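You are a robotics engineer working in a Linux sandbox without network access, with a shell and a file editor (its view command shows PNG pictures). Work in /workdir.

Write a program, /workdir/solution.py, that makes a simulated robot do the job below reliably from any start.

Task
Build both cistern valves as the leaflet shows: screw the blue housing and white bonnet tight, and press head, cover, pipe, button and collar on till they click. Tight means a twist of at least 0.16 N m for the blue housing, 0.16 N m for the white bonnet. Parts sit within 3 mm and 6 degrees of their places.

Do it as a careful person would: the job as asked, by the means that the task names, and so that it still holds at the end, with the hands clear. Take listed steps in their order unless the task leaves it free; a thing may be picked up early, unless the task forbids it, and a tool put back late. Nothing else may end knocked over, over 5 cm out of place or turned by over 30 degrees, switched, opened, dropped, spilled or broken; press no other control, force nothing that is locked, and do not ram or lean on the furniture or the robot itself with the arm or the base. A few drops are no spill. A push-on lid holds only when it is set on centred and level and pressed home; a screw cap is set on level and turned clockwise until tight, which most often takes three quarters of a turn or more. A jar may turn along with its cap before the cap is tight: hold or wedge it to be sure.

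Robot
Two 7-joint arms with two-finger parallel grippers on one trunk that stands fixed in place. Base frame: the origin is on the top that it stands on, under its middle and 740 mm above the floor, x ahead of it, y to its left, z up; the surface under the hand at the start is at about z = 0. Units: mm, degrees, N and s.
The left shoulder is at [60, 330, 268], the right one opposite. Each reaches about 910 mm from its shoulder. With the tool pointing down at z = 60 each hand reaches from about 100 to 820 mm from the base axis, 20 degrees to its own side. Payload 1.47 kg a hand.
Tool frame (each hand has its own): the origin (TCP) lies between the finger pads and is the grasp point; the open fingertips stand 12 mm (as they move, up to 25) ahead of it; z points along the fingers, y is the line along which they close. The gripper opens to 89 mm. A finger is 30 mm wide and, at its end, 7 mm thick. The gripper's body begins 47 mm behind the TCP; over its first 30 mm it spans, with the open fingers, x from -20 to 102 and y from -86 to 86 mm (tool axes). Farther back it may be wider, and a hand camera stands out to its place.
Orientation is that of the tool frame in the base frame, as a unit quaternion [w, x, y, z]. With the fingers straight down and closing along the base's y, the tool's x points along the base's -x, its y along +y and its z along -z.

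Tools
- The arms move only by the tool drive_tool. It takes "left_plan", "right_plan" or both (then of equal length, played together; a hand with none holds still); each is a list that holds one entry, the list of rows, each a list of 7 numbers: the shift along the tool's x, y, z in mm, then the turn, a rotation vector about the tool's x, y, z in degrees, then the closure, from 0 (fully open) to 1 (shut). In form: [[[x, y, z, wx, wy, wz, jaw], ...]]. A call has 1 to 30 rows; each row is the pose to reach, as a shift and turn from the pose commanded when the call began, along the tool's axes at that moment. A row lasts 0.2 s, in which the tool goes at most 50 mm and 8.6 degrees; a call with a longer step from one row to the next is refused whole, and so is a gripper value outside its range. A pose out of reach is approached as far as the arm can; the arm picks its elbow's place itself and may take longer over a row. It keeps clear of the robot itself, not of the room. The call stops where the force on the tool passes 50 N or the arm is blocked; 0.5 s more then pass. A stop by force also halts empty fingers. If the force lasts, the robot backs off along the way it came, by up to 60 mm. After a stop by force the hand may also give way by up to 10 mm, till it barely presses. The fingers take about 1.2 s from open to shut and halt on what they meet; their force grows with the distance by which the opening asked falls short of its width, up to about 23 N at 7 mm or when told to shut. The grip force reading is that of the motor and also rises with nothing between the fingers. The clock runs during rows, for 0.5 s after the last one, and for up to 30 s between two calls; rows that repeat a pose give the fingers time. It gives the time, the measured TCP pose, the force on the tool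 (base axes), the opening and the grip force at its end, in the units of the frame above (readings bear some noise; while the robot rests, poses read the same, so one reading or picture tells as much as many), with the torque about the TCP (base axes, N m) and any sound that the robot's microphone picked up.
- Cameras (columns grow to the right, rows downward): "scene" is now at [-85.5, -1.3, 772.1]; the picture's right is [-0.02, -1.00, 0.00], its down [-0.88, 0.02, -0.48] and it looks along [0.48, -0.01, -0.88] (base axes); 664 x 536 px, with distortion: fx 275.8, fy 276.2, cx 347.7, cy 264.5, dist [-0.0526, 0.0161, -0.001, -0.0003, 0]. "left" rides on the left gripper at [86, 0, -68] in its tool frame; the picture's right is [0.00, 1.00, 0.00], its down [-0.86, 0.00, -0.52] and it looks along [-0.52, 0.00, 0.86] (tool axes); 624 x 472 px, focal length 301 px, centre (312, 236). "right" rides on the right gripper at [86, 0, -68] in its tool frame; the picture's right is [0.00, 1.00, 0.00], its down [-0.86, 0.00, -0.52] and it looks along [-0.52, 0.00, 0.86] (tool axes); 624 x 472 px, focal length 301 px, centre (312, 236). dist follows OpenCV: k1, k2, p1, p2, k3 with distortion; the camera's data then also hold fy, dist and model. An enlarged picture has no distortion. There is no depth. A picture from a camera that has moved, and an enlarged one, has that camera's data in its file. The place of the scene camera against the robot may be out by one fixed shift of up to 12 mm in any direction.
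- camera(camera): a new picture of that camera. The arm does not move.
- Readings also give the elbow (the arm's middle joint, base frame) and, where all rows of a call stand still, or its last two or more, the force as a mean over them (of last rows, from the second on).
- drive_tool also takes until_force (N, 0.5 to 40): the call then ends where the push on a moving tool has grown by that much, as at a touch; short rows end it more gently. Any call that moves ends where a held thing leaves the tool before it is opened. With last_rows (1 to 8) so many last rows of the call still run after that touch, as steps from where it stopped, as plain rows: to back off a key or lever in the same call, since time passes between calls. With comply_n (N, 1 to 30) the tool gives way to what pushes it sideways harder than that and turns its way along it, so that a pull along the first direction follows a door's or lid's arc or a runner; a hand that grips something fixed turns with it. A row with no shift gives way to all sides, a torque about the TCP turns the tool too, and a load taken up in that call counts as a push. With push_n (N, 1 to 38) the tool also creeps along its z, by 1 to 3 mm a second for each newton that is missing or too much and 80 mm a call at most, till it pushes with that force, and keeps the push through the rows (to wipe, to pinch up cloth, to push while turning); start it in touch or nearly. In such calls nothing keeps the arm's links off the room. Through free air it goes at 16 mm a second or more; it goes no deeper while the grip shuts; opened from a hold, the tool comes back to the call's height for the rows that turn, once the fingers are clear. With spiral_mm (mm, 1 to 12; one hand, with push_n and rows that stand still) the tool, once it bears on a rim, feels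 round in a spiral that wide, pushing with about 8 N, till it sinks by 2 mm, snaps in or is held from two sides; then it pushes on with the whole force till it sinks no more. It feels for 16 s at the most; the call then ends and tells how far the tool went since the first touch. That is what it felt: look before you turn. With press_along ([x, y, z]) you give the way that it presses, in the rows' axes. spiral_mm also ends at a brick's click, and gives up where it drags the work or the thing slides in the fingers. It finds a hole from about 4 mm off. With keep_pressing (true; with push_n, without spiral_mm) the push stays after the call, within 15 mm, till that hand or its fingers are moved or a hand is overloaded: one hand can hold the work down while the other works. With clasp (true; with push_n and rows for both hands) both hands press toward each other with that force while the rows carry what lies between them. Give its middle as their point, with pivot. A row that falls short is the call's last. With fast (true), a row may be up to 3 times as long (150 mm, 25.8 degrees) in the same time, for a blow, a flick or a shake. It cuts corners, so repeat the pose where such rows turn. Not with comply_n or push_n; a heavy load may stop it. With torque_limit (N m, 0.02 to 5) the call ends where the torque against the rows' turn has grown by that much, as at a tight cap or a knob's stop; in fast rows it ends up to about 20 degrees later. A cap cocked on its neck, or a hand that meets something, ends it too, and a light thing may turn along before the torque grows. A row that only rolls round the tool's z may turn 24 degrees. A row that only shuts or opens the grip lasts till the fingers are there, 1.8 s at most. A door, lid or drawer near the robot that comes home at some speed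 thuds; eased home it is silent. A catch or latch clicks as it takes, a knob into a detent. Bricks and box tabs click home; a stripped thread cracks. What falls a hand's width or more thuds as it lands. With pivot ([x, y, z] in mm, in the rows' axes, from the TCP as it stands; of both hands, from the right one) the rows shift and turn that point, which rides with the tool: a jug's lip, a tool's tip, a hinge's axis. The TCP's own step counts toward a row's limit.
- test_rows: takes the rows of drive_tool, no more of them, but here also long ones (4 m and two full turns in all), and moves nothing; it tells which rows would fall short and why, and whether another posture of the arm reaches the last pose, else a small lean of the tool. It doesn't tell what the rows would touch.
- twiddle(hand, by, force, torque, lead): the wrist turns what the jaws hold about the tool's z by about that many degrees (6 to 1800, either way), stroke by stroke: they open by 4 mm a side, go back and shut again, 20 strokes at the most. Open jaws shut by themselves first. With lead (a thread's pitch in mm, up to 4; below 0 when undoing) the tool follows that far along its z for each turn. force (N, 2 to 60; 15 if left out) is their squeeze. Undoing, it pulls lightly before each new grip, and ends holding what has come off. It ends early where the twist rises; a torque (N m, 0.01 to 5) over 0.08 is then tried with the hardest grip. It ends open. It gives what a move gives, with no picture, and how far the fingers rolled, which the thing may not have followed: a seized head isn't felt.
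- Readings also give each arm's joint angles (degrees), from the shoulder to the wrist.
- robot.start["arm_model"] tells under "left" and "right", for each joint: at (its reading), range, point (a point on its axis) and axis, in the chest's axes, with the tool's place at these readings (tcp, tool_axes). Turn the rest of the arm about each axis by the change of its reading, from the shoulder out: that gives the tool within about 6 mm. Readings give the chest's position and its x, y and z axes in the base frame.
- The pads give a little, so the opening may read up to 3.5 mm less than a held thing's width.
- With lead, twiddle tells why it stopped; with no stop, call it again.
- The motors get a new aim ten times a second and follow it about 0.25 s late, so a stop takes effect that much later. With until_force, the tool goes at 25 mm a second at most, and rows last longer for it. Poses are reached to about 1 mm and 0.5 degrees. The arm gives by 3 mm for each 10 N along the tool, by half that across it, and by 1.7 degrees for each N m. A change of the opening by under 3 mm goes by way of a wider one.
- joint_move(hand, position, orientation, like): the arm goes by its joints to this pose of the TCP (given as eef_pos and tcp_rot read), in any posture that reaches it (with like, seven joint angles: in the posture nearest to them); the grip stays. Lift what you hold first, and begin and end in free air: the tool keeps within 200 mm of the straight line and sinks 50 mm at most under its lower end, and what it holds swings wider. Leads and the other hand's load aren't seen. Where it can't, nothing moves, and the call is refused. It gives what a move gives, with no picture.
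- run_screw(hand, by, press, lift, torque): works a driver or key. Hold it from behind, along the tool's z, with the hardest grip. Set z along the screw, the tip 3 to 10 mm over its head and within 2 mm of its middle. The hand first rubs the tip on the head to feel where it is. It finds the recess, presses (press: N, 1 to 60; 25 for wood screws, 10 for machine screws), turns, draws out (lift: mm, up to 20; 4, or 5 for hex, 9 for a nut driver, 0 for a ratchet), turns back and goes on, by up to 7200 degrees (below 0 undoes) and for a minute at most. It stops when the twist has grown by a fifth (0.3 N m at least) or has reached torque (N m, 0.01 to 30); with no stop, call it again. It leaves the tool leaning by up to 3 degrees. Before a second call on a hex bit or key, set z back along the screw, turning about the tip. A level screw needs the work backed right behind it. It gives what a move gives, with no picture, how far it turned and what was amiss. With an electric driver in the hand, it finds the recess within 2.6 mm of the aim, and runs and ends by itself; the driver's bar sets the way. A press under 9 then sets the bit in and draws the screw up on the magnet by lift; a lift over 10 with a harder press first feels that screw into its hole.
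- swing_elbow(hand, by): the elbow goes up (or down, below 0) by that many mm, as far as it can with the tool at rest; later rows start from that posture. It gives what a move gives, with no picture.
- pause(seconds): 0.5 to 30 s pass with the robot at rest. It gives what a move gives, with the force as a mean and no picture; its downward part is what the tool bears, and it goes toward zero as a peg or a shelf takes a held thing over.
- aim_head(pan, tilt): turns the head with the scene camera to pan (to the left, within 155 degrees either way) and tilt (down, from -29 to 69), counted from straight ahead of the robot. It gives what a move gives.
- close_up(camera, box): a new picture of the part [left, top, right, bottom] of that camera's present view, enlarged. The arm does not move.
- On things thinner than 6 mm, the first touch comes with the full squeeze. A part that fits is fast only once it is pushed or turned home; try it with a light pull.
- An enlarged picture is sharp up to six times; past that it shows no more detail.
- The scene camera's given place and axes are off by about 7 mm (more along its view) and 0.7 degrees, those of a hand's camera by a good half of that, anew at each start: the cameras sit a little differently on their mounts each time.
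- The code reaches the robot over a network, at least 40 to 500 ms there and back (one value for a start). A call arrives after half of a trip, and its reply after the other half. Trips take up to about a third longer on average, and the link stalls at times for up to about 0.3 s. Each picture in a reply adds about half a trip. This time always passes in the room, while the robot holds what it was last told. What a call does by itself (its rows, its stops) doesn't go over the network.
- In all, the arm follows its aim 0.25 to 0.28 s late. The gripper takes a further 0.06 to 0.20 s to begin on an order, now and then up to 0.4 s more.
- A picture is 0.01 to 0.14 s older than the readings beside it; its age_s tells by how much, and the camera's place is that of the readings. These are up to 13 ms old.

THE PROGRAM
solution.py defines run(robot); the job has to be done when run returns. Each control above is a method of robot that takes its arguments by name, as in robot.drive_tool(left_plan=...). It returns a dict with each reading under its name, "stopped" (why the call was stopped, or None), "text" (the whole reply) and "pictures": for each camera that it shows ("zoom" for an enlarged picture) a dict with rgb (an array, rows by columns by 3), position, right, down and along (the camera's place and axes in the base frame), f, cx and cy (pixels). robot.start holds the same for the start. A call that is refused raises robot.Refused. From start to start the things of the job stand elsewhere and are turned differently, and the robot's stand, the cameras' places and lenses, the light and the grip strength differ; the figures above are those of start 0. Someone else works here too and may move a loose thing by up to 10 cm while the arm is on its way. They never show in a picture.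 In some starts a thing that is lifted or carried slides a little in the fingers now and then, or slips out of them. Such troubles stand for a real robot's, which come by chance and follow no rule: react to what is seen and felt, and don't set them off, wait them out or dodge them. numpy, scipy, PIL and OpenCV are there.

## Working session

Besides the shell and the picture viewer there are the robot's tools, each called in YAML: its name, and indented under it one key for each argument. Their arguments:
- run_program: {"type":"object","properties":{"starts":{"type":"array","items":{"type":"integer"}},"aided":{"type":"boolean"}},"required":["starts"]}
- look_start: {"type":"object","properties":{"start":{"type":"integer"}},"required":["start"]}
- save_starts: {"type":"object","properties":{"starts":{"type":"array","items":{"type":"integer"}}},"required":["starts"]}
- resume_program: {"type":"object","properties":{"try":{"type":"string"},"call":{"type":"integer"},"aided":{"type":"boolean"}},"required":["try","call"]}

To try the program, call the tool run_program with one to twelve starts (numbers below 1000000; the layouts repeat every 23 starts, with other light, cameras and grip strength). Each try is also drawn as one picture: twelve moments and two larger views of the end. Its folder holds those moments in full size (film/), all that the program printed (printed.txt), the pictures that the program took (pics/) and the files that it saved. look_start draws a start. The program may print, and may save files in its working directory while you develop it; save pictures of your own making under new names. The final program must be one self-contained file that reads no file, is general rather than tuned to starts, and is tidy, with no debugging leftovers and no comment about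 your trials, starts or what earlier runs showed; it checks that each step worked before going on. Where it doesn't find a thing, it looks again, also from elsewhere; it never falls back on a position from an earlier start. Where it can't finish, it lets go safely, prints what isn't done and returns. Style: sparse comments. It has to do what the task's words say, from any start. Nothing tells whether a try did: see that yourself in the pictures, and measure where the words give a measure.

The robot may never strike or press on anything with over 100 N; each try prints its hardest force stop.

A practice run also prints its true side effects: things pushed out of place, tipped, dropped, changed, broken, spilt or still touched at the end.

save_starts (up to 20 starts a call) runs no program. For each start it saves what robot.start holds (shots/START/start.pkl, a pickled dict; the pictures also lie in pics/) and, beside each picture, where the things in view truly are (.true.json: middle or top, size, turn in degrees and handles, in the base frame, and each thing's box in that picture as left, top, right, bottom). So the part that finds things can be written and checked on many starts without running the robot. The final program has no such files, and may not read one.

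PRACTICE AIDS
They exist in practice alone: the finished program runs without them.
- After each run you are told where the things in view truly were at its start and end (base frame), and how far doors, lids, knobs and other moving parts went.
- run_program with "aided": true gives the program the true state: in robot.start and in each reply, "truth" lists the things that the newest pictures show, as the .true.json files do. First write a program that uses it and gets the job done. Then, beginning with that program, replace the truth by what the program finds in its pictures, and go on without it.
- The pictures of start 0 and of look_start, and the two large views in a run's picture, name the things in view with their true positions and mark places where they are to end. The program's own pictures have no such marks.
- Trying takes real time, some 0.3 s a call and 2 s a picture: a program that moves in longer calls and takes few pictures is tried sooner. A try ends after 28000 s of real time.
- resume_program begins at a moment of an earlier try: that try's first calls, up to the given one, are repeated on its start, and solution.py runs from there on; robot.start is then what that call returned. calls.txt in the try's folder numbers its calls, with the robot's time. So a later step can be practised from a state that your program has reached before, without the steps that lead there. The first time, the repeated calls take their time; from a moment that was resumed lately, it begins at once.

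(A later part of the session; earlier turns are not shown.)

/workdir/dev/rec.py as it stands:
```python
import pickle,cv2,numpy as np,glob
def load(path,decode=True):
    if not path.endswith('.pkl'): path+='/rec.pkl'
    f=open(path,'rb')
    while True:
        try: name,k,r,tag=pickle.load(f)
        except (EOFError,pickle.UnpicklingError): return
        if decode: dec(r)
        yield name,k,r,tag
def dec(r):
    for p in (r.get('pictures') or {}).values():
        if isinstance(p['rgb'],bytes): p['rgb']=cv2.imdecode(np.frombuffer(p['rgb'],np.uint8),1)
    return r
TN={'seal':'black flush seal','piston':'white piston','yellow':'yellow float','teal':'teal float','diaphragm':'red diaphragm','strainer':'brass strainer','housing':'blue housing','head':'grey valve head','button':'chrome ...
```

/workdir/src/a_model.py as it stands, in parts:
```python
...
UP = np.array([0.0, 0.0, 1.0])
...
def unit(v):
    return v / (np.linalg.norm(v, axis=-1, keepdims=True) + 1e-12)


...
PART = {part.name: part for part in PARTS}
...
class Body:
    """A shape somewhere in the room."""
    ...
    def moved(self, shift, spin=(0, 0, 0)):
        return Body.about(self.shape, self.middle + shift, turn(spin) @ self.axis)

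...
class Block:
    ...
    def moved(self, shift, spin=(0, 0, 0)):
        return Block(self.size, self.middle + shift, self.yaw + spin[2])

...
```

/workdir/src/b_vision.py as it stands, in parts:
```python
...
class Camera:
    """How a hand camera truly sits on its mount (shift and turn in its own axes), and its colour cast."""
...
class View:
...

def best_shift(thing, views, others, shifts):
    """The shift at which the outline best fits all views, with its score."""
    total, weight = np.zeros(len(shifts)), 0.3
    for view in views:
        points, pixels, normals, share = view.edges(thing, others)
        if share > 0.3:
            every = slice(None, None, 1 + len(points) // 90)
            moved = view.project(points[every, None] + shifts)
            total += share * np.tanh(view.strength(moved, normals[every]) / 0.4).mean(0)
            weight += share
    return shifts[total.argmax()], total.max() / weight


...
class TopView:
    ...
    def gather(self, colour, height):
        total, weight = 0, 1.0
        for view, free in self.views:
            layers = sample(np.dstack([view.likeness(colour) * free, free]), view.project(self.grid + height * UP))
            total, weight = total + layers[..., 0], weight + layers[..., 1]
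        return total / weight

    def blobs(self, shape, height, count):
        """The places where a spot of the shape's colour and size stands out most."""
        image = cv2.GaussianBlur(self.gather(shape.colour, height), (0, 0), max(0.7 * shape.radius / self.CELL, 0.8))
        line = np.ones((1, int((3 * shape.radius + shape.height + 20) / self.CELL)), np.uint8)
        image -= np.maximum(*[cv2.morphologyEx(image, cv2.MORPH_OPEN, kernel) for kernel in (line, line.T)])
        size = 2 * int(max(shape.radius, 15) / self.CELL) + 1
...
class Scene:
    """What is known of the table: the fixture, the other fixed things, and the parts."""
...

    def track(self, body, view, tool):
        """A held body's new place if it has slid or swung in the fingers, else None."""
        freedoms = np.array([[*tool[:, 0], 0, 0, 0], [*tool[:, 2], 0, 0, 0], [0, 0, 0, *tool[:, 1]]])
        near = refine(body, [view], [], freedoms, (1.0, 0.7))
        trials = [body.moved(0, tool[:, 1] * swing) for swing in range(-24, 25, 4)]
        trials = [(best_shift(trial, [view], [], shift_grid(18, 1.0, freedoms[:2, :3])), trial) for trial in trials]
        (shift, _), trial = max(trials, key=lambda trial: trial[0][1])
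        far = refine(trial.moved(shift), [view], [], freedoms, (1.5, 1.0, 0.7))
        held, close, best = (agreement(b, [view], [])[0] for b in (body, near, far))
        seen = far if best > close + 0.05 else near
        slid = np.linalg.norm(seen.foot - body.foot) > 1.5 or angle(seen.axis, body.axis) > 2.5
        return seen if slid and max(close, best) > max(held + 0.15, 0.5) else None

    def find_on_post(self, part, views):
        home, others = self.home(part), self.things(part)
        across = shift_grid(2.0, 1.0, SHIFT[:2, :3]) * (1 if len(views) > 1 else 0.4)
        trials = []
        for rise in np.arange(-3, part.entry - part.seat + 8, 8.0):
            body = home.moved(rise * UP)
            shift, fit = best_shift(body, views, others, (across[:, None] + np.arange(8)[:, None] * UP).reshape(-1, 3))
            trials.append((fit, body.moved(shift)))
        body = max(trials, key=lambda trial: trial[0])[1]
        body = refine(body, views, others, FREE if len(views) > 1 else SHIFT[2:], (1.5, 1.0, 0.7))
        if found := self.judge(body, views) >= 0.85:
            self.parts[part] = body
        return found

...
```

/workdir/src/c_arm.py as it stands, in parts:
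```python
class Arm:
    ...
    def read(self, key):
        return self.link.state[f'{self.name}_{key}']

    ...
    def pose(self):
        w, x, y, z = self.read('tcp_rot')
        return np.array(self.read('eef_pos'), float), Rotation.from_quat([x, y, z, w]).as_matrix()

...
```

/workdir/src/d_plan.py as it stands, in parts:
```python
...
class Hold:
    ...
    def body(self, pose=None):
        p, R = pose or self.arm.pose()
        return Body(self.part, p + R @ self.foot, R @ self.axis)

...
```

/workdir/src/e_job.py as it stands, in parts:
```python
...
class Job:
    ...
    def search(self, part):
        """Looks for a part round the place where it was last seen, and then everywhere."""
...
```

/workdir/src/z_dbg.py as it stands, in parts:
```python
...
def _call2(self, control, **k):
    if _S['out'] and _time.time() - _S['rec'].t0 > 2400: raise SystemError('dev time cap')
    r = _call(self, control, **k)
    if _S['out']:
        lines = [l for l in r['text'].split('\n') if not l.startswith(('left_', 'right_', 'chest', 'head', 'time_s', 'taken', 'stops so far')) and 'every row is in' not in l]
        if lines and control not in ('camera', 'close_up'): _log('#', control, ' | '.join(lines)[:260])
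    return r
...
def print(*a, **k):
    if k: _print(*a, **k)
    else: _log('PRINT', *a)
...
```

```bash
cd /workdir; cat > dev/lg.sh <<'E'
#!/bin/sh
# usage: lg.sh run from [n]
grep -E '^ *[0-9]+ +[0-9]+\.[0-9] ' runs/$1/log.txt | awk -v p="$2" '$0~p{f=1} f' | sed -e 's/the commanded pose.*//' -e 's/the force on the tool changed by as much as was asked/UNTIL/' | cut -c1-${4:-210} | head -${3:-60}
E
chmod +x dev/lg.sh; for s in 0 1 2 3 8 12; do echo == $s; grep -E 'PRINT|END|Error' runs/018_start$s/log.txt | cut -c1-160; done; dev/lg.sh 018_start1 'build strainer' 60
```

```text
== 0
 402  737.4 PRINT Both valves are built.
 402  737.4 END [] real 656
== 1
 149  264.8  PRINT the strainer is not where it was; trying again
 242  386.3  PRINT the strainer was not found; trying again
 335  517.6  PRINT the strainer was not found; trying again
 428  647.3  PRINT the strainer was not found; trying again
 521  777.3  PRINT the strainer was not found; trying again
 522  785.7 PRINT Not done: strainer, piston, diaphragm, yellow float, bonnet, housing, cover, head, pipe, rod, spring, button, collar
 522  785.7 END ['strainer', 'piston', 'diaphragm', 'yellow float', 'bonnet', 'housing', 'cover', 'head', 'pipe', 'rod', 'spring', 'button', 'collar'] real 670
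== 2
  68  111.0  PRINT the seal is not where it was; trying again
 405  742.2 PRINT Both valves are built.
 405  742.2 END [] real 633
== 3
  96  187.7  PRINT the right arm fell short; trying again
 175  340.2  PRINT the piston did not go on; trying again
 253  465.3  PRINT the right arm fell short; trying again
 269  492.1  PRINT the yellow float did not go on; trying again
 479  902.8 PRINT Not done: housing, cover, head, pipe, rod, spring, button, collar
 479  902.8 END ['housing', 'cover', 'head', 'pipe', 'rod', 'spring', 'button', 'collar'] real 795
== 8
 123  211.1  PRINT the strainer did not go on; trying again
 135  225.2  PRINT the strainer has shifted; trying again
 309  617.4  PRINT the left arm fell short; trying again
 406  788.1 PRINT Not done: head, pipe, rod, spring, button, collar
 406  788.1 END ['head', 'pipe', 'rod', 'spring', 'button', 'collar'] real 720
== 12
 395  890.4 PRINT Both valves are built.
 395  890.4 END [] real 776
  99  180.8 > build strainer
 101  180.8   = placing <hold left [5.2, 0.0, 49.7] -12.0> post -> <move post <hold left [5.2, 0.0, 49.7] -12.0> ([292.8, 150.5, 174.7] 73.32 -12.00) open 28> refusals 0 
 101  180.8  = picking <strainer [202.5, 170.8, 0.0] lean 0.0> post -> <move post <hold left [5.2, 0.0, 49.7] -12.0> ([200.0, 166.2, 49.7] 61.82 -12.00) open 28> refusals 0 
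 101  180.8  > pick <move post <hold left [5.2, 0.0, 49.7] -12.0> ([200.0, 166.2, 49.7] 61.82 -12.00) open 28> .
 102  184.6   # drive_tool left joints allow a turn about the tool's z of: [160.0, 0.0]
 104  184.6   = confirm <strainer [202.5, 170.8, 0.0] lean 0.0> -> <strainer [202.3, 170.6, 0.0] lean 0.0>  ag(0.89 0.52 1.00) TRUE [203.0, 170.0] z[0.0, 34.0] tilt 0 
 105  186.8   # drive_tool left joints allow a turn about the tool's z of: [160.0, 0.0]
 106  187.8   # drive_tool left joints allow a turn about the tool's z of: [160.0, 0.0]
 107  188.7   # drive_tool left joints allow a turn about the tool's z of: [160.0, 0.0]
 108  190.2   # drive_tool left joints allow a turn about the tool's z of: [160.0, 0.0]
 108  190.2  < pick -> None <strainer [202.0, 170.7, -0.0] lean 0.3> F[-0.2, -0.7, 0.3] w12.0 g28.1 (6s)
 108  190.2  > fit
 109  190.2   = placing <hold left [5.2, 0.0, 48.8] -11.9> post -> <move post <hold left [5.2, 0.0, 48.8] -11.9> ([292.9, 150.8, 173.8] 73.32 -11.88) open 28> refusals 0 
 110  192.8   # drive_tool left joints allow a turn about the tool's z of: [120.0, -230.0]
 111  192.8   = track <strainer [293.9, 156.1, 159.6] lean 0.1> -> <strainer [297.7, 168.7, 151.2] lean 4.1>  ag(0.72 0.43 1.00) TRUE [294.0, 156.0] z[160.0, 194.0] tilt 0 
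 112  192.8   = placing <hold left [-6.0, -0.0, 59.6] -15.9> post -> <move post <hold left [-6.0, -0.0, 59.6] -15.9> ([288.0, 134.4, 180.7] 73.32 -15.88) open 28> refusals 0 
 113  194.6   # drive_tool left joints allow a turn about the tool's z of: [120.0, -220.0]
 114  194.6   = track <strainer [295.1, 153.5, 161.0] lean 0.3> -> None  ag(0.73 0.45 1.00) TRUE [291.0, 139.0] z[168.0, 203.0] tilt 4 
 115  195.8   # drive_tool left joints allow a turn about the tool's z of: [120.0, -220.0]
 116  197.4    # drive_tool left joints allow a turn about the tool's z of: [120.0, -230.0] | stopped in row 5 (left hand): UNTIL; 
 117  214.6     # drive_tool left joints allow a turn about the tool's z of: [120.0, -240.0] | the left tool went since the first touch: [-0.7, -1.4, -2.4]
 117  214.6    = press 7 -> None <strainer [293.7, 154.4, 134.7] lean 0.4> F[1.4, -0.1, 4.4] w12.0 g28.1 (21s)
 118  215.8    # drive_tool left joints allow a turn about the tool's z of: [120.0, -240.0] | stopped in row 2 (left hand): UNTIL; 
 119  225.7     # drive_tool left joints allow a turn about the tool's z of: [120.0, -260.0] | the left tool went since the first touch: [1.0, -4.5, -24.0] | stopped in row 1 (left hand): it sank and bears agai
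 119  225.7    = press 7 -> None <strainer [293.5, 150.1, 110.5] lean 0.1> F[0.2, -0.3, 0.0] w11.7 g28.3 (12s)
 119  225.7   = lower 125.00 -> True <strainer [293.5, 150.1, 110.5] lean 0.1> F[0.2, -0.3, 0.0] w11.7 g28.3 (37s)
 120  226.9   # drive_tool left joints allow a turn about the tool's z of: [120.0, -260.0]
 121  227.8   # drive_tool left joints allow a turn about the tool's z of: [120.0, -240.0]
 122  227.8   = find_on_post strainer (.) -> False <strainer [293.5, 150.1, 110.5] lean 0.1> ag(0.00 0.00 0.00) TRUE [289.0, 132.0] z[105.0, 139.0] tilt 0 
 122  227.8   > circle left [294.3, 155.5, 125.0] 209.40
 123  228.9    # drive_tool left joints allow a turn about the tool's z of: [120.0, -240.0]
 125  232.2    # drive_tool left joints allow a turn about the tool's z of: [100.0, -360.0]
 128  236.3    # drive_tool left joints allow a turn about the tool's z of: [200.0, -260.0]
 131  240.4    # drive_tool left joints allow a turn about the tool's z of: [310.0, -160.0]
 132  240.4   < circle -> (. . .)  (10s)
 132  240.4   = find_on_post strainer (. . . .) -> False <strainer [293.5, 150.1, 110.5] lean 0.1> ag(0.00 0.00 0.00) TRUE [289.0, 132.0] z[105.0, 139.0] tilt 0 
 132  240.4  > search strainer
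 132  240.4   > circle left [294.3, 155.5, 125.0] 310
 133  241.6    # drive_tool left joints allow a turn about the tool's z of: [310.0, -160.0]
 135  243.2    # drive_tool left joints allow a turn about the tool's z of: [330.0, -150.0]
 138  247.3    # drive_tool left joints allow a turn about the tool's z of: [220.0, -260.0]
 141  251.3    # drive_tool left joints allow a turn about the tool's z of: [120.0, -340.0]
 142  251.3   < circle -> (. . .)  (9s)
 142  251.3   = find strainer (. . .) -> False  TRUE [289.0, 132.0] z[105.0, 139.0] tilt 0 
 142  251.3   = find_on_post strainer (. . .) -> False  TRUE [289.0, 132.0] z[105.0, 139.0] tilt 0 
 142  251.3   = find strainer (. . .) -> True <strainer [217.3, -619.3, 5.9] lean 90.0> ag(0.63 0.84 0.69) TRUE [289.0, 132.0] z[105.0, 139.0] tilt 0 
 143  259.5   # drive_tool left joints allow a turn about the tool's z of: [180.0, -250.0]
 144  260.5   # drive_tool left joints allow a turn about the tool's z of: [180.0, -240.0]
 146  260.5   = placing <hold right [-12.5, 0.0, 37.4] 57.0> stand -> <move stand <hold right [-12.5, 0.0, 37.4] 57.0> ([173.9, 9.8, 30.9] -55.52 57.00) open 28> refusals 0 
 146  260.5  = picking <strainer [217.3, -619.3, 5.9] lean 90.0> stand -> <move stand <hold right [-12.5, 0.0, 37.4] 57.0> ([244.6, -633.6, 30.4] -207.68 -33.00) open 28> refusals 0 (7s)
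 146  260.5  > pick <move stand <hold right [-12.5, 0.0, 37.4] 57.0> ([244.6, -633.6, 30.4] -207.68 -33.00) open 28> .
 147  264.8   # drive_tool right joints allow a turn about the tool's z of: [250.0, -160.0]
 149  264.8   = confirm <strainer [217.3, -619.3, 5.9] lean 90.0> -> None  ag(0.05 0.30 1.00) TRUE [289.0, 132.0] z[105.0, 139.0] tilt 0 
 149  264.8  ! pick the strainer is not where it was
 149  264.8  PRINT the strainer is not where it was; trying again
 149  264.8  > recover
 150  266.9   # drive_tool right joints allow a turn about the tool's z of: [190.0, -150.0]
 150  266.9  > search strainer
 150  266.9   > circle right [231.9, -626.9, 5.9] 310
 151  267.8    # drive_tool right joints allow a turn about the tool's z of: [190.0, -150.0]
```

```bash
cd /workdir; sed -i "s/ and 'every row is in' not in l\]/ and 'every row is in' not in l and 'joints allow' not in l]/" src/z_dbg.py; sed -i "s/| sed -e/| sed -e 's\/[a-z]* joints allow a turn about the tool.s z of: [^]]*]\/\/' -e '\/# drive_tool *\$\/d' -e/" dev/lg.sh; cat > dev/tr.py <<'E'
import re,sys,glob,ast,numpy as np
for d in sorted(glob.glob(f'/workdir/runs/{sys.argv[1]}_*')):
    for l in open(d+'/log.txt'):
        m=re.search(r'^ *(\d+).*= track <(.*?) (\[.*?\]) lean (\S+)> -> (None|<.*? (\[.*?\]) lean (\S+)>) +ag\((\S+).*TRUE (\[.*?\]) z(\[.*?\]) tilt (\d+)',l)
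        if m:
            p=np.array(ast.literal_eval(m[3])); t=np.array(ast.literal_eval(m[9])+ast.literal_eval(m[10])[:1])
            e=t-p
            if m[6] or np.abs(e).max()>1.6 or int(m[11])>1:
                print(d[-7:],m[1],m[2],'true-pred',e.round(1),'tilt',m[11],'seen-pred',(np.array(ast.literal_eval(m[6]))-p).round(1) if m[6] else None,m[7],'ag',m[8])
E
python3 dev/tr.py 018
```

```text
_start0 147 diaphragm true-pred [-0.2  0.2 -0.7] tilt 2 seen-pred None None ag 0.80
_start0 183 bonnet true-pred [ 0.   0.  -4.9] tilt 0 seen-pred [  3.1  -6.5 -13.6] 5.1 ag 0.65
_start0 186 bonnet true-pred [-2.2  4.   7.8] tilt 5 seen-pred None None ag 0.62
_start0 314 pipe true-pred [-0.5  0.  -0.3] tilt 0 seen-pred [-1.5  1.4 -0.7] 0.3 ag 0.83
_start0 317 pipe true-pred [ 1.6 -1.7  0.4] tilt 0 seen-pred None None ag 0.86
_start1 111 strainer true-pred [ 0.1 -0.1  0.4] tilt 0 seen-pred [ 3.8 12.6 -8.4] 4.1 ag 0.72
_start1 114 strainer true-pred [ -4.1 -14.5   7. ] tilt 4 seen-pred None None ag 0.73
start12 274 pipe true-pred [-0.4 -1.7 -0.7] tilt 0 seen-pred None None ag 0.45
start12 385 collar true-pred [ 0.3  0.9 -5. ] tilt 0 seen-pred [ 0.2  0.5 -4.8] 0.4 ag 0.82
_start2 132 strainer true-pred [-1.3 -1.  -0.2] tilt 2 seen-pred None None ag 0.77
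_start3 130 teal float true-pred [ 1.3 -0.8 -2.1] tilt 1 seen-pred None None ag 0.51
_start3 147 strainer true-pred [0.4 0.6 1.3] tilt 0 seen-pred [ 1.5 -1.3 -0.1] 0.9 ag 0.81
_start3 150 strainer true-pred [-2.2  1.1  0. ] tilt 1 seen-pred None None ag 0.66
_start3 179 piston true-pred [ 0.1  1.2 -4.8] tilt 1 seen-pred [ 0.1  0.3 -3.7] 2.1 ag 0.74
_start3 182 piston true-pred [ 1.   1.8 -2.1] tilt 2 seen-pred None None ag 0.76
_start3 205 piston true-pred [ 0.9 -1.  -2.1] tilt 0 seen-pred None None ag 0.36
_start8 114 strainer true-pred [0.4 0.8 0.2] tilt 1 seen-pred [  8.6   6.8 -15.8] 12.6 ag 0.70
_start8 118 strainer true-pred [13.3 10.5 12.1] tilt 12 seen-pred None None ag 0.75
_start8 127 strainer true-pred [ -8.  -17.2  14. ] tilt 9 seen-pred None None ag 0.40
_start8 148 strainer true-pred [-1.2 -1.3  2.1] tilt 0 seen-pred None None ag 0.76
```

```bash
cd /workdir; dev/lg.sh 018_start3 'build teal' 22 250; echo ...; dev/lg.sh 018_start3 'build piston' 30 250
```

```text
  78  155.1 > build teal float
  82  163.6   = placing <hold right [5.2, 0.0, 46.7] -12.0> post -> <move post <hold right [5.2, 0.0, 46.7] -12.0> ([190.3, 56.1, 106.8] -19.30 -12.00) open 70> refusals 0 
  82  163.6  = picking <teal float [24.8, -136.2, 0.0] lean 0.0> post -> <move post <hold right [5.2, 0.0, 46.7] -12.0> ([20.8, -133.9, 46.8] -29.70 -12.00) open 70> refusals 0 (8s)
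  82  163.6  > pick <move post <hold right [5.2, 0.0, 46.7] -12.0> ([20.8, -133.9, 46.8] -29.70 -12.00) open 70> .
  86  174.3   = confirm <teal float [24.8, -136.2, 0.0] lean 0.0> -> <teal float [25.0, -136.4, 0.0] lean 0.0>  ag(0.92 0.80 1.00) TRUE [25.0, -136.0] z[0.0, 45.0] tilt 0 
  90  182.2  < pick -> None <teal float [25.2, -136.2, 0.0] lean 0.1> F[-0.9, -0.4, -0.4] w53.5 g26.2 (15s)
  90  182.2  > fit
  91  182.2    # test_rows right hand would fall short: row 6, 7, 8, 9, 10, 11, 12, 13 (row 6: the arm would meet the robot's body; short by 21.0 mm and 1.0 degrees; another posture of the arm reaches the last pose)
  92  182.2    # test_rows right hand would fall short: row 7, 8, 9, 10, 11, 12, 13, 14, 15 (row 7: the arm would meet the robot's body; short by 22.0 mm and 3.0 degrees; another posture of the arm reaches the last pose)
  93  182.2    # test_rows right hand would fall short: row 7, 8, 9, 10, 11, 12, 13, 14, 15 (row 7: the arm would meet the robot's body; short by 10.0 mm and 3.0 degrees; another posture of the arm reaches the last pose)
  94  182.2    # test_rows right hand would fall short: row 7, 8, 9, 10, 11, 12, 13, 14, 15 (row 7: the arm would meet the robot's body; short by 37.0 mm and 13.0 degrees; another posture of the arm reaches the last pose)
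  95  182.2   = placing <hold right [5.7, -0.0, 47.4] -12.0> post -> <move post <hold right [5.7, -0.0, 47.4] -12.0> ([191.5, 51.8, 107.5] 40.70 -11.97) open 70> refusals 4 (7s)
  96  187.7   # drive_tool right hand out of reach, approached as far as the arm can: row 10 (row 10: the arm would meet the robot's body; short by 8.0 mm and 3.0 degrees) | 
  96  187.7  ! fit the right arm fell short
  96  187.7  PRINT the right arm fell short; trying again
  96  187.7  > recover
  97  189.3   > set_down stand
  98  189.3     # test_rows right hand would fall short: row 1, 2 (row 1: the arm would meet the robot's body; short by 41.0 mm and 9.0 degrees; another posture of the arm reaches the last pose)
  99  189.3     # test_rows right hand would fall short: row 1, 2 (row 1: the arm would meet the robot's body; short by 43.0 mm and 8.0 degrees; another posture of the arm reaches the last pose)
 100  189.3     # test_rows right hand would fall short: row 1, 2, 3 (row 1: the arm would meet the robot's body; short by 45.0 mm and 10.0 degrees; another posture of the arm reaches the last pose)
 101  189.3     # test_rows right hand would fall short: row 1, 2, 3 (row 1: the arm would meet the robot's body; short by 45.0 mm and 10.0 degrees; another posture of the arm reaches the last pose)
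 102  189.3     # test_rows right hand would fall short: row 1, 2, 3 (row 1: the arm would meet the robot's body; short by 43.0 mm and 8.0 degrees; another posture of the arm reaches the last pose)
...
 156  300.6 > build piston
 160  308.4   = placing <hold left [0.0, 0.0, 80.1] 0.0> post -> <move post <hold left [0.0, 0.0, 80.1] 0.0> ([194.7, 159.6, 135.1] 58.33 0.00) open 40> refusals 0 
 160  308.4  = picking <piston [353.2, 360.2, 0.0] lean 0.0> post -> <move post <hold left [0.0, 0.0, 80.1] 0.0> ([353.2, 360.2, 80.1] 115.88 0.00) open 40> refusals 0 (4s)
 160  308.4  > pick <move post <hold left [0.0, 0.0, 80.1] 0.0> ([353.2, 360.2, 80.1] 115.88 0.00) open 40> .
 163  312.2   = confirm <piston [353.2, 360.2, 0.0] lean 0.0> -> <piston [353.6, 359.9, 0.0] lean 0.0>  ag(0.86 0.66 1.00) TRUE [354.0, 360.0] z[0.0, 87.0] tilt 0 
 167  319.8  < pick -> None <piston [353.9, 360.0, -0.0] lean 0.0> F[0.7, -0.9, 0.6] w23.7 g27.4 (6s)
 167  319.8  > fit
 168  319.8   = placing <hold left [0.3, 0.0, 79.9] 0.0> post -> <move post <hold left [0.3, 0.0, 79.9] 0.0> ([194.9, 159.8, 134.9] 58.33 0.00) open 40> refusals 0 
 170  324.1   = track <piston [193.7, 161.3, 111.6] lean 0.1> -> None  ag(0.74 0.71 1.00) TRUE [194.0, 162.0] z[110.0, 198.0] tilt 0 
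 172  327.5    # drive_tool  | stopped in row 2 (left hand): UNTIL; 
 173  332.4     # drive_tool  | the left tool went since the first touch: [-0.8, 1.0, -37.7] | stopped in row 1 (left hand): it sank and bears again, or is held from two sides; 
 173  332.4    = press 7 -> None <piston [194.2, 158.3, 59.9] lean 0.7> F[0.8, 0.1, 1.2] w23.2 g26.9 (5s)
 174  333.8    # drive_tool  | stopped in row 2 (left hand): UNTIL; 
 175  340.2     # drive_tool  | the left tool went since the first touch: [-1.3, 1.1, 0.2] | stopped in row 1 (left hand): it sank and bears again, or is held from two sides; 
 175  340.2    = press 7 -> None <piston [194.4, 159.2, 59.9] lean 0.8> F[1.2, 0.0, 1.4] w23.2 g26.9 (7s)
 175  340.2   = lower 55.00 -> False <piston [194.4, 159.2, 59.9] lean 0.8> F[1.2, 0.0, 1.4] w23.2 g26.9 (15s)
 175  340.2  ! fit the piston did not go on
 175  340.2  PRINT the piston did not go on; trying again
 175  340.2  > recover
 176  341.7   > set_down stand
 177  341.7    = placing <hold left [0.3, 0.0, 79.9] 0.0> stand -> <move stand <hold left [0.3, 0.0, 79.9] 0.0> ([310.1, 120.3, 79.9] 69.97 0.00) open 40> refusals 0 
 179  345.4    = track <piston [308.9, 118.8, 21.8] lean 0.1> -> <piston [309.0, 119.1, 18.1] lean 2.1>  ag(0.74 0.67 1.00) TRUE [309.0, 120.0] z[17.0, 104.0] tilt 1 
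 180  345.4    = placing <hold left [-0.0, -0.0, 83.6] 2.2> stand -> <move stand <hold left [-0.0, -0.0, 83.6] 2.2> ([311.1, 122.9, 83.5] 69.97 2.17) open 40> refusals 0 
 182  348.0    = track <piston [310.0, 120.2, 19.1] lean 0.5> -> None  ag(0.76 0.70 1.00) TRUE [311.0, 122.0] z[17.0, 105.0] tilt 2 
 183  351.1    # drive_tool  | stopped in row 6 (left hand): UNTIL; 
 189  360.2    # test_rows right hand would fall short: row 19, 20, 21 (row 19: the arm would meet the other arm; short by 32.0 mm and 4.0 degrees; no clear posture reaches the last pose from here; it does with the tool turned by [15.0, 3.0, 0.0] deg
 190  360.2    # test_rows right hand would fall short: row 19 (row 19: the arm would meet the other arm; short by 18.0 mm and 3.0 degrees; another posture of the arm reaches the last pose)
 191  360.2    # test_rows right hand would fall short: row 19, 20, 21 (row 19: the arm would meet the other arm; short by 24.0 mm and 3.0 degrees; no clear posture reaches the last pose from here; it does with the tool turned by [-9.0, 12.0, 0.0] de
 192  360.2   = placing <hold right [0.0, 0.0, 80.1] 0.0> post -> <move post <hold right [0.0, 0.0, 80.1] 0.0> ([194.7, 159.6, 135.1] 4.61 0.00) open 40> refusals 3 (3s)
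 192  360.2  = picking <piston [310.7, 120.8, 1.8] lean 0.1> post -> <move post <hold right [0.0, 0.0, 80.1] 0.0> ([310.7, 120.8, 81.9] -49.08 0.00) open 40> refusals 3 (6s)
```

```bash
cd /workdir; python3 - <<'E'
import sys; sys.path.insert(0,'dev')
from rec import *
for run,ids in (('018_start3',(96,253)),('018_start8',(309,))):
  for i,(name,k,r,tag) in enumerate(load('runs/'+run,False)):
    if i in ids:
        a=list(k)[0][:-5]; print(i,name,len(list(k.values())[0][0]),r['stopped'],r[a+'_eef_pos'],r[a+'_joint angles'],[l for l in r['text'].split('\n') if not l.startswith(('left_','right_','chest','head'))])
E
dev/lg.sh 018_start3 'build yellow' 100 230 | grep -v test_rows | sed -n '7,18p'; echo ...; dev/lg.sh 018_start3 'build housing' 34 230 | grep -v test_rows
```

```text
96 drive_tool 20 None [45.3, -56.1, 325.5] [77.9, -39.2, 17.5, 133.4, -0.9, 87.2, -77.3] ['time_s: 187.7', "right hand out of reach, approached as far as the arm can: row 10 (row 10: the arm would meet the robot's body; short by 8.0 mm and 3.0 degrees)", "right joints allow a turn about the tool's z of: [0.0, -150.0]"]
253 drive_tool 9 stopped in row 9 (left hand): the arm was blocked (arm near the other arm); the commanded pose is now the measured one [182.1, 146.4, 222.4] [46.4, 9.3, 29.2, 107.1, -0.1, 69.5, -138.9] ['time_s: 465.3', "right joints allow a turn about the tool's z of: [40.0, 0.0]", 'the left upper arm leant on something, up to 6 N', 'stops so far: 1', 'stopped in row 9 (left hand): the arm was blocked (arm near the other arm); the commanded pose is now the measured one']
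309 drive_tool 19 stopped in row 19 (left hand): the held thing left the tool; the commanded pose is now the measured one [244.1, -89.3, 195.9] [26.2, -0.2, 40.0, 122.7, 0.2, 57.6, -70.3] ['time_s: 617.4', "left joints allow a turn about the tool's z of: [100.0, -240.0]", 'heard: snap', 'stopped in row 19 (left hand): the held thing left the tool; the commanded pose is now the measured one']
 242  446.6  > fit
 243  446.6   = placing <hold right [-10.9, 0.0, 43.2] 31.2> post -> <move post <hold right [-10.9, 0.0, 43.2] 31.2> ([207.7, 158.3, 103.6] -5.39 31.17) open 59> refusals 0 
 245  450.9   = track <yellow float [192.7, 159.7, 158.8] lean 0.2> -> None  ag(0.69 0.74 1.00) TRUE [193.0, 160.0] z[158.0, 188.0] tilt 0 
 247  457.4   = lower 61.00 -> True <yellow float [195.3, 158.7, 61.1] lean 0.3> F[0.1, 0.2, -0.1] w42.4 g26.0 (4s)
 250  460.4   = find_on_post yellow float (.) -> True <yellow float [193.9, 158.8, 68.4] lean 0.0> ag(0.82 0.53 0.79) TRUE [195.0, 158.0] z[61.0, 91.0] tilt 0 
 250  460.4   > circle right [194.7, 159.6, 61.0] 223.70
 253  465.3    # drive_tool  | the left upper arm leant on something, up to 6 N | stopped in row 9 (left hand): the arm was blocked (arm near the other arm); 
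 253  465.3   ! circle the right arm fell short
 253  465.3  ! fit the right arm fell short
 253  465.3  PRINT the right arm fell short; trying again
 253  465.3  > recover
 260  466.4   = placing <hold right [-3.6, 0.0, 40.5] 12.0> post -> <move post <hold right [-3.6, 0.0, 40.5] 12.0> ([199.7, 159.1, 101.4] -5.39 12.00) open 59> refusals 4 
...
 319  660.6 > build housing
 336  671.8   = placing <hold right [46.2, 0.0, 98.7] -31.0> post -> <move post <hold right [46.2, 0.0, 98.7] -31.0> ([205.9, 158.5, 138.4] -185.39 -31.00) open 72> refusals 13 
 336  671.8  = picking <housing [7.6, 170.2, 0.0] lean 0.0> post -> <move post <hold right [46.2, 0.0, 98.7] -31.0> ([14.2, 161.1, 108.4] -234.02 -31.00) open 72> refusals 13 (19s)
 336  671.8  > pick <move post <hold right [46.2, 0.0, 98.7] -31.0> ([14.2, 161.1, 108.4] -234.02 -31.00) open 72> .
 340  686.9   = confirm <housing [7.6, 170.2, 0.0] lean 0.0> -> <housing [7.8, 170.2, 0.0] lean 0.0>  ag(0.89 0.72 1.00) TRUE [8.0, 171.0] z[0.0, 118.0] tilt 0 
 344  695.2  < pick -> None <housing [6.9, 169.5, 0.0] lean 0.4> F[0.3, -1.1, 0.4] w54.7 g26.5 (10s)
 344  695.2  > fit
 347  695.2   = placing <hold right [47.1, -0.0, 98.9] -31.2> post -> <move post <hold right [47.1, -0.0, 98.9] -31.2> ([199.3, 149.6, 139.0] -245.39 -31.19) open 72> refusals 2 
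 349  700.0   = track <housing [194.3, 157.6, 157.3] lean 0.4> -> None  ag(0.71 0.76 1.00) TRUE [194.0, 158.0] z[157.0, 276.0] tilt 1 
 351  707.7    # drive_tool  | stopped in row 22 (right hand): UNTIL; 
 351  707.7   = lower 39.00 -> True <housing [194.5, 159.7, 38.9] lean 0.3> F[-0.6, -0.1, 0.6] w54.7 g25.7 (4s)
 354  710.5   = find_on_post housing (.) -> True <housing [194.3, 159.6, 39.1] lean 0.0> ag(0.88 0.83 1.00) TRUE [195.0, 160.0] z[39.0, 157.0] tilt 0 
 354  710.5   > circle right [194.7, 159.6, 30.0] 241.67
 360  716.1   < circle -> (.)  (5s)
 360  716.1   = find_on_post housing (. .) -> True <housing [194.8, 159.6, 39.3] lean 0.1> ag(0.92 0.78 2.00) TRUE [195.0, 160.0] z[39.0, 157.0] tilt 0 
 364  725.6   = placing <hold left [17.7, 0.0, 105.1] -12.0> post -> <move post <hold left [17.7, 0.0, 105.1] -12.0> ([193.1, 155.3, 136.5] 68.33 -12.00) open 72> refusals 0 
 364  725.6  = picking <housing [194.8, 159.6, 39.3] lean 0.1> post (left) -> <move post <hold left [17.7, 0.0, 105.1] -12.0> ([193.1, 155.3, 145.7] 68.34 -12.00) open 72> refusals 0 (4s)
```

```bash
cd /workdir; dev/lg.sh 018_start8 'build head' 42 230
```

```text
 296  598.7 > build head
 300  603.8   = placing <hold left [0.0, 0.0, 31.6] 0.0> post -> <move post <hold left [0.0, 0.0, 31.6] 0.0> ([243.9, -89.8, 171.6] 43.65 0.00) open 73> refusals 0 
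 300  603.8  = picking <head [394.7, 277.7, 0.0] lean 0.0> post -> <move post <hold left [0.0, 0.0, 31.6] 0.0> ([394.7, 277.7, 31.6] 101.13 0.00) open 73> refusals 0 
 300  603.8  > pick <move post <hold left [0.0, 0.0, 31.6] 0.0> ([394.7, 277.7, 31.6] 101.13 0.00) open 73> .
 303  607.5   = confirm <head [394.7, 277.7, 0.0] lean 0.0> -> <head [395.4, 277.6, 0.0] lean 0.0>  ag(0.86 0.68 1.00) TRUE [396.0, 278.0] z[0.0, 30.0] tilt 0 
 307  612.5  < pick -> None <head [395.4, 277.6, -0.0] lean 0.2> F[0.0, 0.4, -0.5] w55.6 g27.4 (6s)
 307  612.5  > fit
 308  612.5   = placing <hold left [-0.1, 0.0, 31.4] -0.1> post -> <move post <hold left [-0.1, 0.0, 31.4] -0.1> ([243.8, -89.9, 171.4] 43.65 -0.15) open 73> refusals 0 
 309  617.4   # drive_tool  | heard: snap | stopped in row 19 (left hand): the held thing left the tool; 
 309  617.4  ! fit the left arm fell short
 309  617.4  PRINT the left arm fell short; trying again
 309  617.4  > recover
 312  621.2  > search head
 312  621.2   > circle right [244.3, -89.1, 179.4] 310
 324  641.5   < circle -> (. . .)  (13s)
 324  641.5   = find head (. . .) -> False  TRUE [245.0, -90.0] z[140.0, 170.0] tilt 0 
 324  641.5   = find_on_post head (. . .) -> True <head [244.0, -89.8, 139.7] lean 0.8> ag(0.89 0.85 3.00) TRUE [245.0, -90.0] z[140.0, 170.0] tilt 0 
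 326  641.5   = placing <hold right [2.7, 0.0, 34.5] -12.0> post -> <move post <hold right [2.7, 0.0, 34.5] -12.0> ([241.4, -86.0, 174.3] -57.43 -12.00) open 73> refusals 0 
 326  641.5  = picking <head [244.0, -89.8, 139.7] lean 0.8> post None -> <move post <hold right [2.7, 0.0, 34.5] -12.0> ([241.6, -86.0, 173.9] -57.45 -12.00) open 73> refusals 0 (24s)
 326  641.5  > pick <move post <hold right [2.7, 0.0, 34.5] -12.0> ([241.6, -86.0, 173.9] -57.45 -12.00) open 73> .
 329  663.5   = confirm <head [244.0, -89.8, 139.7] lean 0.8> -> <head [244.6, -89.8, 139.7] lean 0.8>  ag(0.89 0.80 0.91) TRUE [245.0, -90.0] z[140.0, 170.0] tilt 0 
 333  668.4  < pick -> None <head [244.9, -89.6, 139.7] lean 0.6> F[0.3, 0.7, 1.1] w55.2 g27.0 (7s)
 333  668.4  > fit
 334  669.2   = lower 140.00 -> True <head [244.8, -89.7, 139.7] lean 0.4> F[0.2, 1.9, -0.7] w55.2 g26.9 
 335  670.6   = press 9 -> None <head [244.8, -89.6, 139.7] lean 0.5> F[-0.4, -0.9, 7.5] w55.2 g27.2 
 336  672.0   = press 13 -> None <head [244.8, -89.6, 139.7] lean 0.5> F[-0.3, -3.7, 13.2] w55.2 g27.1 
 337  673.3   = press 17 -> None <head [244.8, -89.6, 139.7] lean 0.5> F[-2.0, -6.1, 17.6] w55.2 g27.1 
 340  675.9   = find_on_post head (.) -> True <head [244.3, -89.4, 140.1] lean 0.0> ag(0.89 0.75 0.91) TRUE [245.0, -90.0] z[140.0, 170.0] tilt 0 
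 342  675.9   = placing <hold right [2.7, 0.0, 34.5] -12.0> post -> <move post <hold right [2.7, 0.0, 34.5] -12.0> ([241.4, -86.0, 174.3] -57.43 -12.00) open 73> refusals 0 
 342  675.9  = picking <head [244.3, -89.4, 140.1] lean 0.0> post None -> <move post <hold right [2.7, 0.0, 34.5] -12.0> ([244.1, -84.9, 174.4] -87.45 -12.00) open 73> refusals 0 (17s)
 342  675.9  > pick <move post <hold right [2.7, 0.0, 34.5] -12.0> ([244.1, -84.9, 174.4] -87.45 -12.00) open 73> .
 345  689.7   = confirm <head [244.3, -89.4, 140.1] lean 0.0> -> <head [244.3, -89.6, 140.1] lean 0.0>  ag(0.85 0.64 0.91) TRUE [245.0, -90.0] z[140.0, 170.0] tilt 0 
 349  694.8  < pick -> None <head [244.8, -89.6, 140.1] lean 0.2> F[1.0, 0.0, 0.3] w55.1 g27.3 (5s)
 349  694.8  > fit
 350  695.5   = lower 140.00 -> True <head [244.7, -89.6, 140.1] lean 0.2> F[2.9, -0.7, 2.1] w55.1 g27.9 
 351  696.9   = press 9 -> None <head [244.8, -89.5, 140.0] lean 0.2> F[1.1, -4.6, 9.7] w55.1 g27.4 
 352  698.3   = press 13 -> None <head [244.7, -89.6, 140.0] lean 0.1> F[-0.3, -6.0, 11.5] w55.1 g26.9 
 353  699.7   = press 17 -> None <head [244.9, -89.5, 139.8] lean 0.2> F[-1.5, -5.0, 15.6] w55.1 g27.1 
 356  702.2   = find_on_post head (.) -> True <head [244.3, -89.4, 140.3] lean 0.0> ag(0.82 0.60 0.91) TRUE [245.0, -90.0] z[140.0, 170.0] tilt 0 
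 358  702.2   = placing <hold right [2.7, 0.0, 34.5] -12.0> post -> <move post <hold right [2.7, 0.0, 34.5] -12.0> ([241.4, -86.0, 174.3] -57.43 -12.00) open 73> refusals 0 
 358  702.2  = picking <head [244.3, -89.4, 140.3] lean 0.0> post None -> <move post <hold right [2.7, 0.0, 34.5] -12.0> ([244.1, -84.9, 174.5] -87.45 -12.00) open 73> refusals 0 (19s)
 358  702.2  > pick <move post <hold right [2.7, 0.0, 34.5] -12.0> ([244.1, -84.9, 174.5] -87.45 -12.00) open 73> .
```

```bash
cd /workdir; grep -m2 calibrate runs/018_start0/log.txt | cut -c1-200; cat > dev/cases.py <<'E'
"""collect (kind, part, predicted foot, truth, picture, mount, pose, width) for track / confirm / find_on_post lines"""
import re,sys,glob,ast,pickle,numpy as np
sys.path.insert(0,'/workdir/dev')
from rec import *
out=[]
for d in sorted(glob.glob(f'/workdir/runs/{sys.argv[1]}_*')):
    want={}; mounts=None
    for l in open(d+'/log.txt'):
        if '= calibrate' in l: mounts=dict(zip(('left','right'),[ast.literal_eval(x) for x in re.findall(r'\[[^\]]*,[^\]]*,[^\]]*,[^\]]*,[^\]]*\]',l)]))
        m=re.search(r'^ *(\d+).*= track <(.*?) (\[.*?\]) lean (\S+)> -> .*TRUE (\[.*?\]) z(\[.*?\]) tilt (\d+)',l)
        if m: want[int(m[1])]=(m[2],ast.literal_eval(m[3]),float(m[4]),ast.literal_eval(m[5])+ast.literal_eval(m[6])[:1],int(m[7]))
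    state=None; wide={}
    for i,(name,k,r,tag) in enumerate(load(d,False)):
        if 'left_eef_pos' in r: state=r
        if name=='camera': wide[k['camera']]=r['pictures'][k['camera']]
        if i in want:
            a=k['camera']; out.append((d[-10:],i,want[i],r['pictures']['zoom'],wide[a],mounts[a],state[a+'_eef_pos'],state[a+'_tcp_rot'],state[a+'_gripper_width']))
pickle.dump(out,open(f'/workdir/dev/track_{sys.argv[1]}.pkl','wb')); print(len(out))
E
python3 dev/cases.py 018
cat > dev/t5.py <<'E'
import sys,pickle,time
for f in ('a_model','b_vision'): exec(open(f'/workdir/src/{f}.py').read())
def pic(p): return dict(p,rgb=cv2.imdecode(np.frombuffer(p['rgb'],np.uint8),1))
sc=Scene([np.array([60,330,0.]),np.array([60,-330,0.])]); n=0; t0=time.time()
for f in sys.argv[1:]:
  for run,i,(name,foot,lean,true,tilt),zoom,wide,mount,p,q,w in pickle.load(open(f'/workdir/dev/track_{f}.pkl','rb')):
    cam=Camera(); cam.mount=np.array(mount); R=Rotation.from_quat(q[1:]+q[:1]).as_matrix(); View(pic(wide),cam,(np.array(p),R),w); v=View(pic(zoom),cam,(np.array(p),R),w)
    b=Body(PART[name],foot); r=sc.track(b,v,R); e=np.array(true)-foot; n+=1
    if r or np.abs(e).max()>2: print(run,i,name,'true',e.round(1),tilt,'seen',r and ((r.foot-b.foot).round(1),round(r.lean,1)))
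print(n,time.time()-t0)
E
python3 - <<'E'
p='/workdir/src/b_vision.py'; s=open(p).read()
a=s.index("    def track("); b=s.index("    def find_on_post")
s=s[:a]+'''    def track(self, body, view, tool):
        """A held body's new place if it has slid or swung in the fingers, else None.

        One picture hardly tells shifts along its line of sight, so a slide straight down is favoured."""
        across = tool[:, 1]
        ahead = unit(np.cross(across, UP))
        shifts = np.array([[x, y, z] for x in np.arange(-9, 9.1, 0.75) for y in (-0.6, 0, 0.6) for z in np.arange(-16, 6.1, 0.5)])
        doubt = 0.025 * np.maximum(abs(shifts[:, 0]) - 0.8, 0) + 0.1 * (np.hypot(shifts[:, 0], shifts[:, 2]) > 1.8)
        trials = []
        for swing in range(-20, 21, 5):
            trial = body.moved(0, across * swing)
            fits = fit_of_shifts(trial, [view], [], shifts @ [ahead, across, UP]) - doubt - (0.12 + 0.004 * abs(swing)) * bool(swing)
            x, _, z = shifts[fits.argmax()]
            trials.append((fits.max(), swing, x, z, trial))
        fit, swing, x, z, trial = max(trials, key=lambda trial: trial[0])
        if fit > 0.3 and (swing or np.hypot(x, z) > 1.8):
            return trial.moved(x * (abs(x) > 1.6) * ahead + z * UP)
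        return None

'''+s[b:]
s=s.replace('''def best_shift(thing, views, others, shifts):
    """The shift at which the outline best fits all views, with its score."""
''','''def fit_of_shifts(thing, views, others, shifts):
    """How well the outline fits all views at each of the shifts."""
''')
s=s.replace('''    return shifts[total.argmax()], total.max() / weight
''','''    return total / weight


def best_shift(thing, views, others, shifts):
    fits = fit_of_shifts(thing, views, others, shifts)
    return shifts[fits.argmax()], fits.max()
''')
open(p,'w').write(s)
E
python3 dev/t5.py 018
```

```text
  62   85.5 = calibrate [18] -> None [-2.28, 3.24, 2.15, -0.09, 0.48, 0.03] [-0.29, -1.79, 2.02, -0.35, -0.07, 0.15][294.7, -49.8, 14.6]-0.05 
  62   85.5 = calibrate [18] -> None [-2.15, 3.23, 2.32, -0.08, 0.5, 0.05] [-0.34, -1.63, 2.37, -0.38, -0.08, 0.13][294.8, -49.7, 14.6]-0.05 (5s)
76
018_start0 183 bonnet true [ 0.   0.  -4.9] 0 seen (array([ 0. ,  0. , -4.5]), 0.0)
018_start0 186 bonnet true [-2.2  4.   7.8] 5 seen None
018_start1 114 strainer true [ -4.1 -14.5   7. ] 4 seen None
18_start12 385 collar true [ 0.3  0.9 -5. ] 0 seen (array([ 0.,  0., -5.]), 0.0)
018_start3 130 teal float true [ 1.3 -0.8 -2.1] 1 seen None
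018_start3 150 strainer true [-2.2  1.1  0. ] 1 seen None
018_start3 179 piston true [ 0.1  1.2 -4.8] 1 seen (array([ 0.,  0., -6.]), 0.0)
018_start3 182 piston true [ 1.   1.8 -2.1] 2 seen None
018_start3 205 piston true [ 0.9 -1.  -2.1] 0 seen None
018_start8 118 strainer true [13.3 10.5 12.1] 12 seen None
018_start8 127 strainer true [ -8.  -17.2  14. ] 9 seen None
018_start8 148 strainer true [-1.2 -1.3  2.1] 0 seen None
76 22.701618432998657
```

```bash
cd /workdir; for p in cover head pipe button collar rod spring; do dev/lg.sh 018_start0 "build $p" 200 170 | awk '/< build/{exit} /> fit/{f=1} f' | grep -E 'lower|press|heard|find_on' ; done
```

```text
 275  554.0    # drive_tool  | heard: snap
 275  554.0   = lower 169.00 -> True <cover [295.1, -95.0, 169.0] lean 0.1> F[-1.0, 0.4, 0.9] w38.2 g22.9 
 278  556.9   = find_on_post cover (.) -> True <cover [295.2, -94.7, 168.3] lean 0.0> ag(0.90 0.80 1.00) TRUE [295.0, -95.0] z[169.0, 187.0] tilt 0 
 293  574.0     # drive_tool  | the left tool went since the first touch: [-0.3, 0.6, -6.0] | heard: snap | stopped in row 1 (left hand): it sank and bears again, or is h
 293  574.0    = press 7 -> None <head [295.1, 10.6, 140.1] lean 0.3> F[0.1, -0.5, 0.4] w56.8 g22.1 
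 293  574.0   = lower 140.00 -> True <head [295.1, 10.6, 140.1] lean 0.3> F[0.1, -0.5, 0.4] w56.8 g22.1 (4s)
 296  576.2   = find_on_post head (.) -> True <head [294.8, 10.3, 140.2] lean 0.0> ag(0.90 0.85 1.00) TRUE [295.0, 10.0] z[140.0, 170.0] tilt 0 
 320  612.2     # drive_tool  | the right tool went since the first touch: [-2.3, 0.0, -14.2] | heard: snap | stopped in row 1 (right hand): it sank and bears again, or i
 320  612.2    = press 7 -> None <pipe [293.0, -148.1, 28.8] lean 0.7> F[-0.1, 0.1, 0.8] w17.8 g23.0 (4s)
 320  612.2   = lower 30.00 -> True <pipe [293.0, -148.1, 28.8] lean 0.7> F[-0.1, 0.1, 0.8] w17.8 g23.0 (5s)
 323  614.4   = find_on_post pipe (.) -> True <pipe [294.7, -149.7, 30.1] lean 0.0> ag(0.88 0.62 1.00) TRUE [295.0, -150.0] z[30.0, 90.0] tilt 0 
 377  704.2   = lower 192.00 -> True <button [293.9, 9.4, 193.5] lean 0.3> F[0.8, 0.6, 4.4] w29.4 g22.6 
 378  705.6   = press 9 -> None <button [294.7, 8.4, 193.3] lean 0.1> F[0.4, 1.1, 7.9] w29.4 g23.3 
 379  707.0    # drive_tool  | heard: snap
 379  707.0   = press 13 -> None <button [294.9, 8.3, 192.3] lean 0.0> F[-1.3, 1.7, 14.4] w29.4 g22.7 
 382  709.8   = find_on_post button (.) -> True <button [294.8, 10.3, 192.9] lean 0.0> ag(0.85 0.44 1.00) TRUE [295.0, 10.0] z[193.0, 211.0] tilt 0 
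 396  727.6   = lower 160.00 -> True <collar [294.7, 9.4, 160.8] lean 0.2> F[1.5, 0.7, 1.9] w50.8 g22.4 
 397  729.0    # drive_tool  | heard: snap
 397  729.0   = press 9 -> None <collar [295.2, 10.3, 160.0] lean 0.0> F[-0.5, 5.7, 9.0] w50.3 g22.4 
 400  731.7   = find_on_post collar (.) -> True <collar [294.8, 9.9, 161.1] lean 0.0> ag(0.89 0.48 0.90) TRUE [295.0, 10.0] z[160.0, 202.0] tilt 0 
 338  653.5     # drive_tool  | the right tool went since the first touch: [0.3, -1.8, -1.1] | heard: pop
 338  653.5    = press 7 -> None <rod [296.1, 9.3, 95.0] lean 0.1> F[-1.1, 1.6, 7.2] w8.0 g22.9 (24s)
 338  653.5   = lower 96.00 -> True <rod [296.1, 9.3, 95.0] lean 0.1> F[-1.1, 1.6, 7.2] w8.0 g22.9 (26s)
 341  656.1   = find_on_post rod (.) -> True <rod [294.8, 10.3, 96.4] lean 0.0> ag(0.85 0.60 0.40) TRUE [295.0, 10.0] z[96.0, 202.0] tilt 2 
 357  679.9    # drive_tool  | heard: snap | stopped in row 8 (left hand): UNTIL; 
 357  679.9   = lower 170.00 -> True <spring [295.6, 8.8, 170.4] lean 0.1> F[-0.5, 0.9, 0.6] w15.5 g22.8 
 360  682.1   = find_on_post spring (.) -> True <spring [295.6, 9.9, 168.0] lean 0.0> ag(0.69 0.83 0.68) TRUE [295.0, 8.0] z[170.0, 192.0] tilt 0 
```

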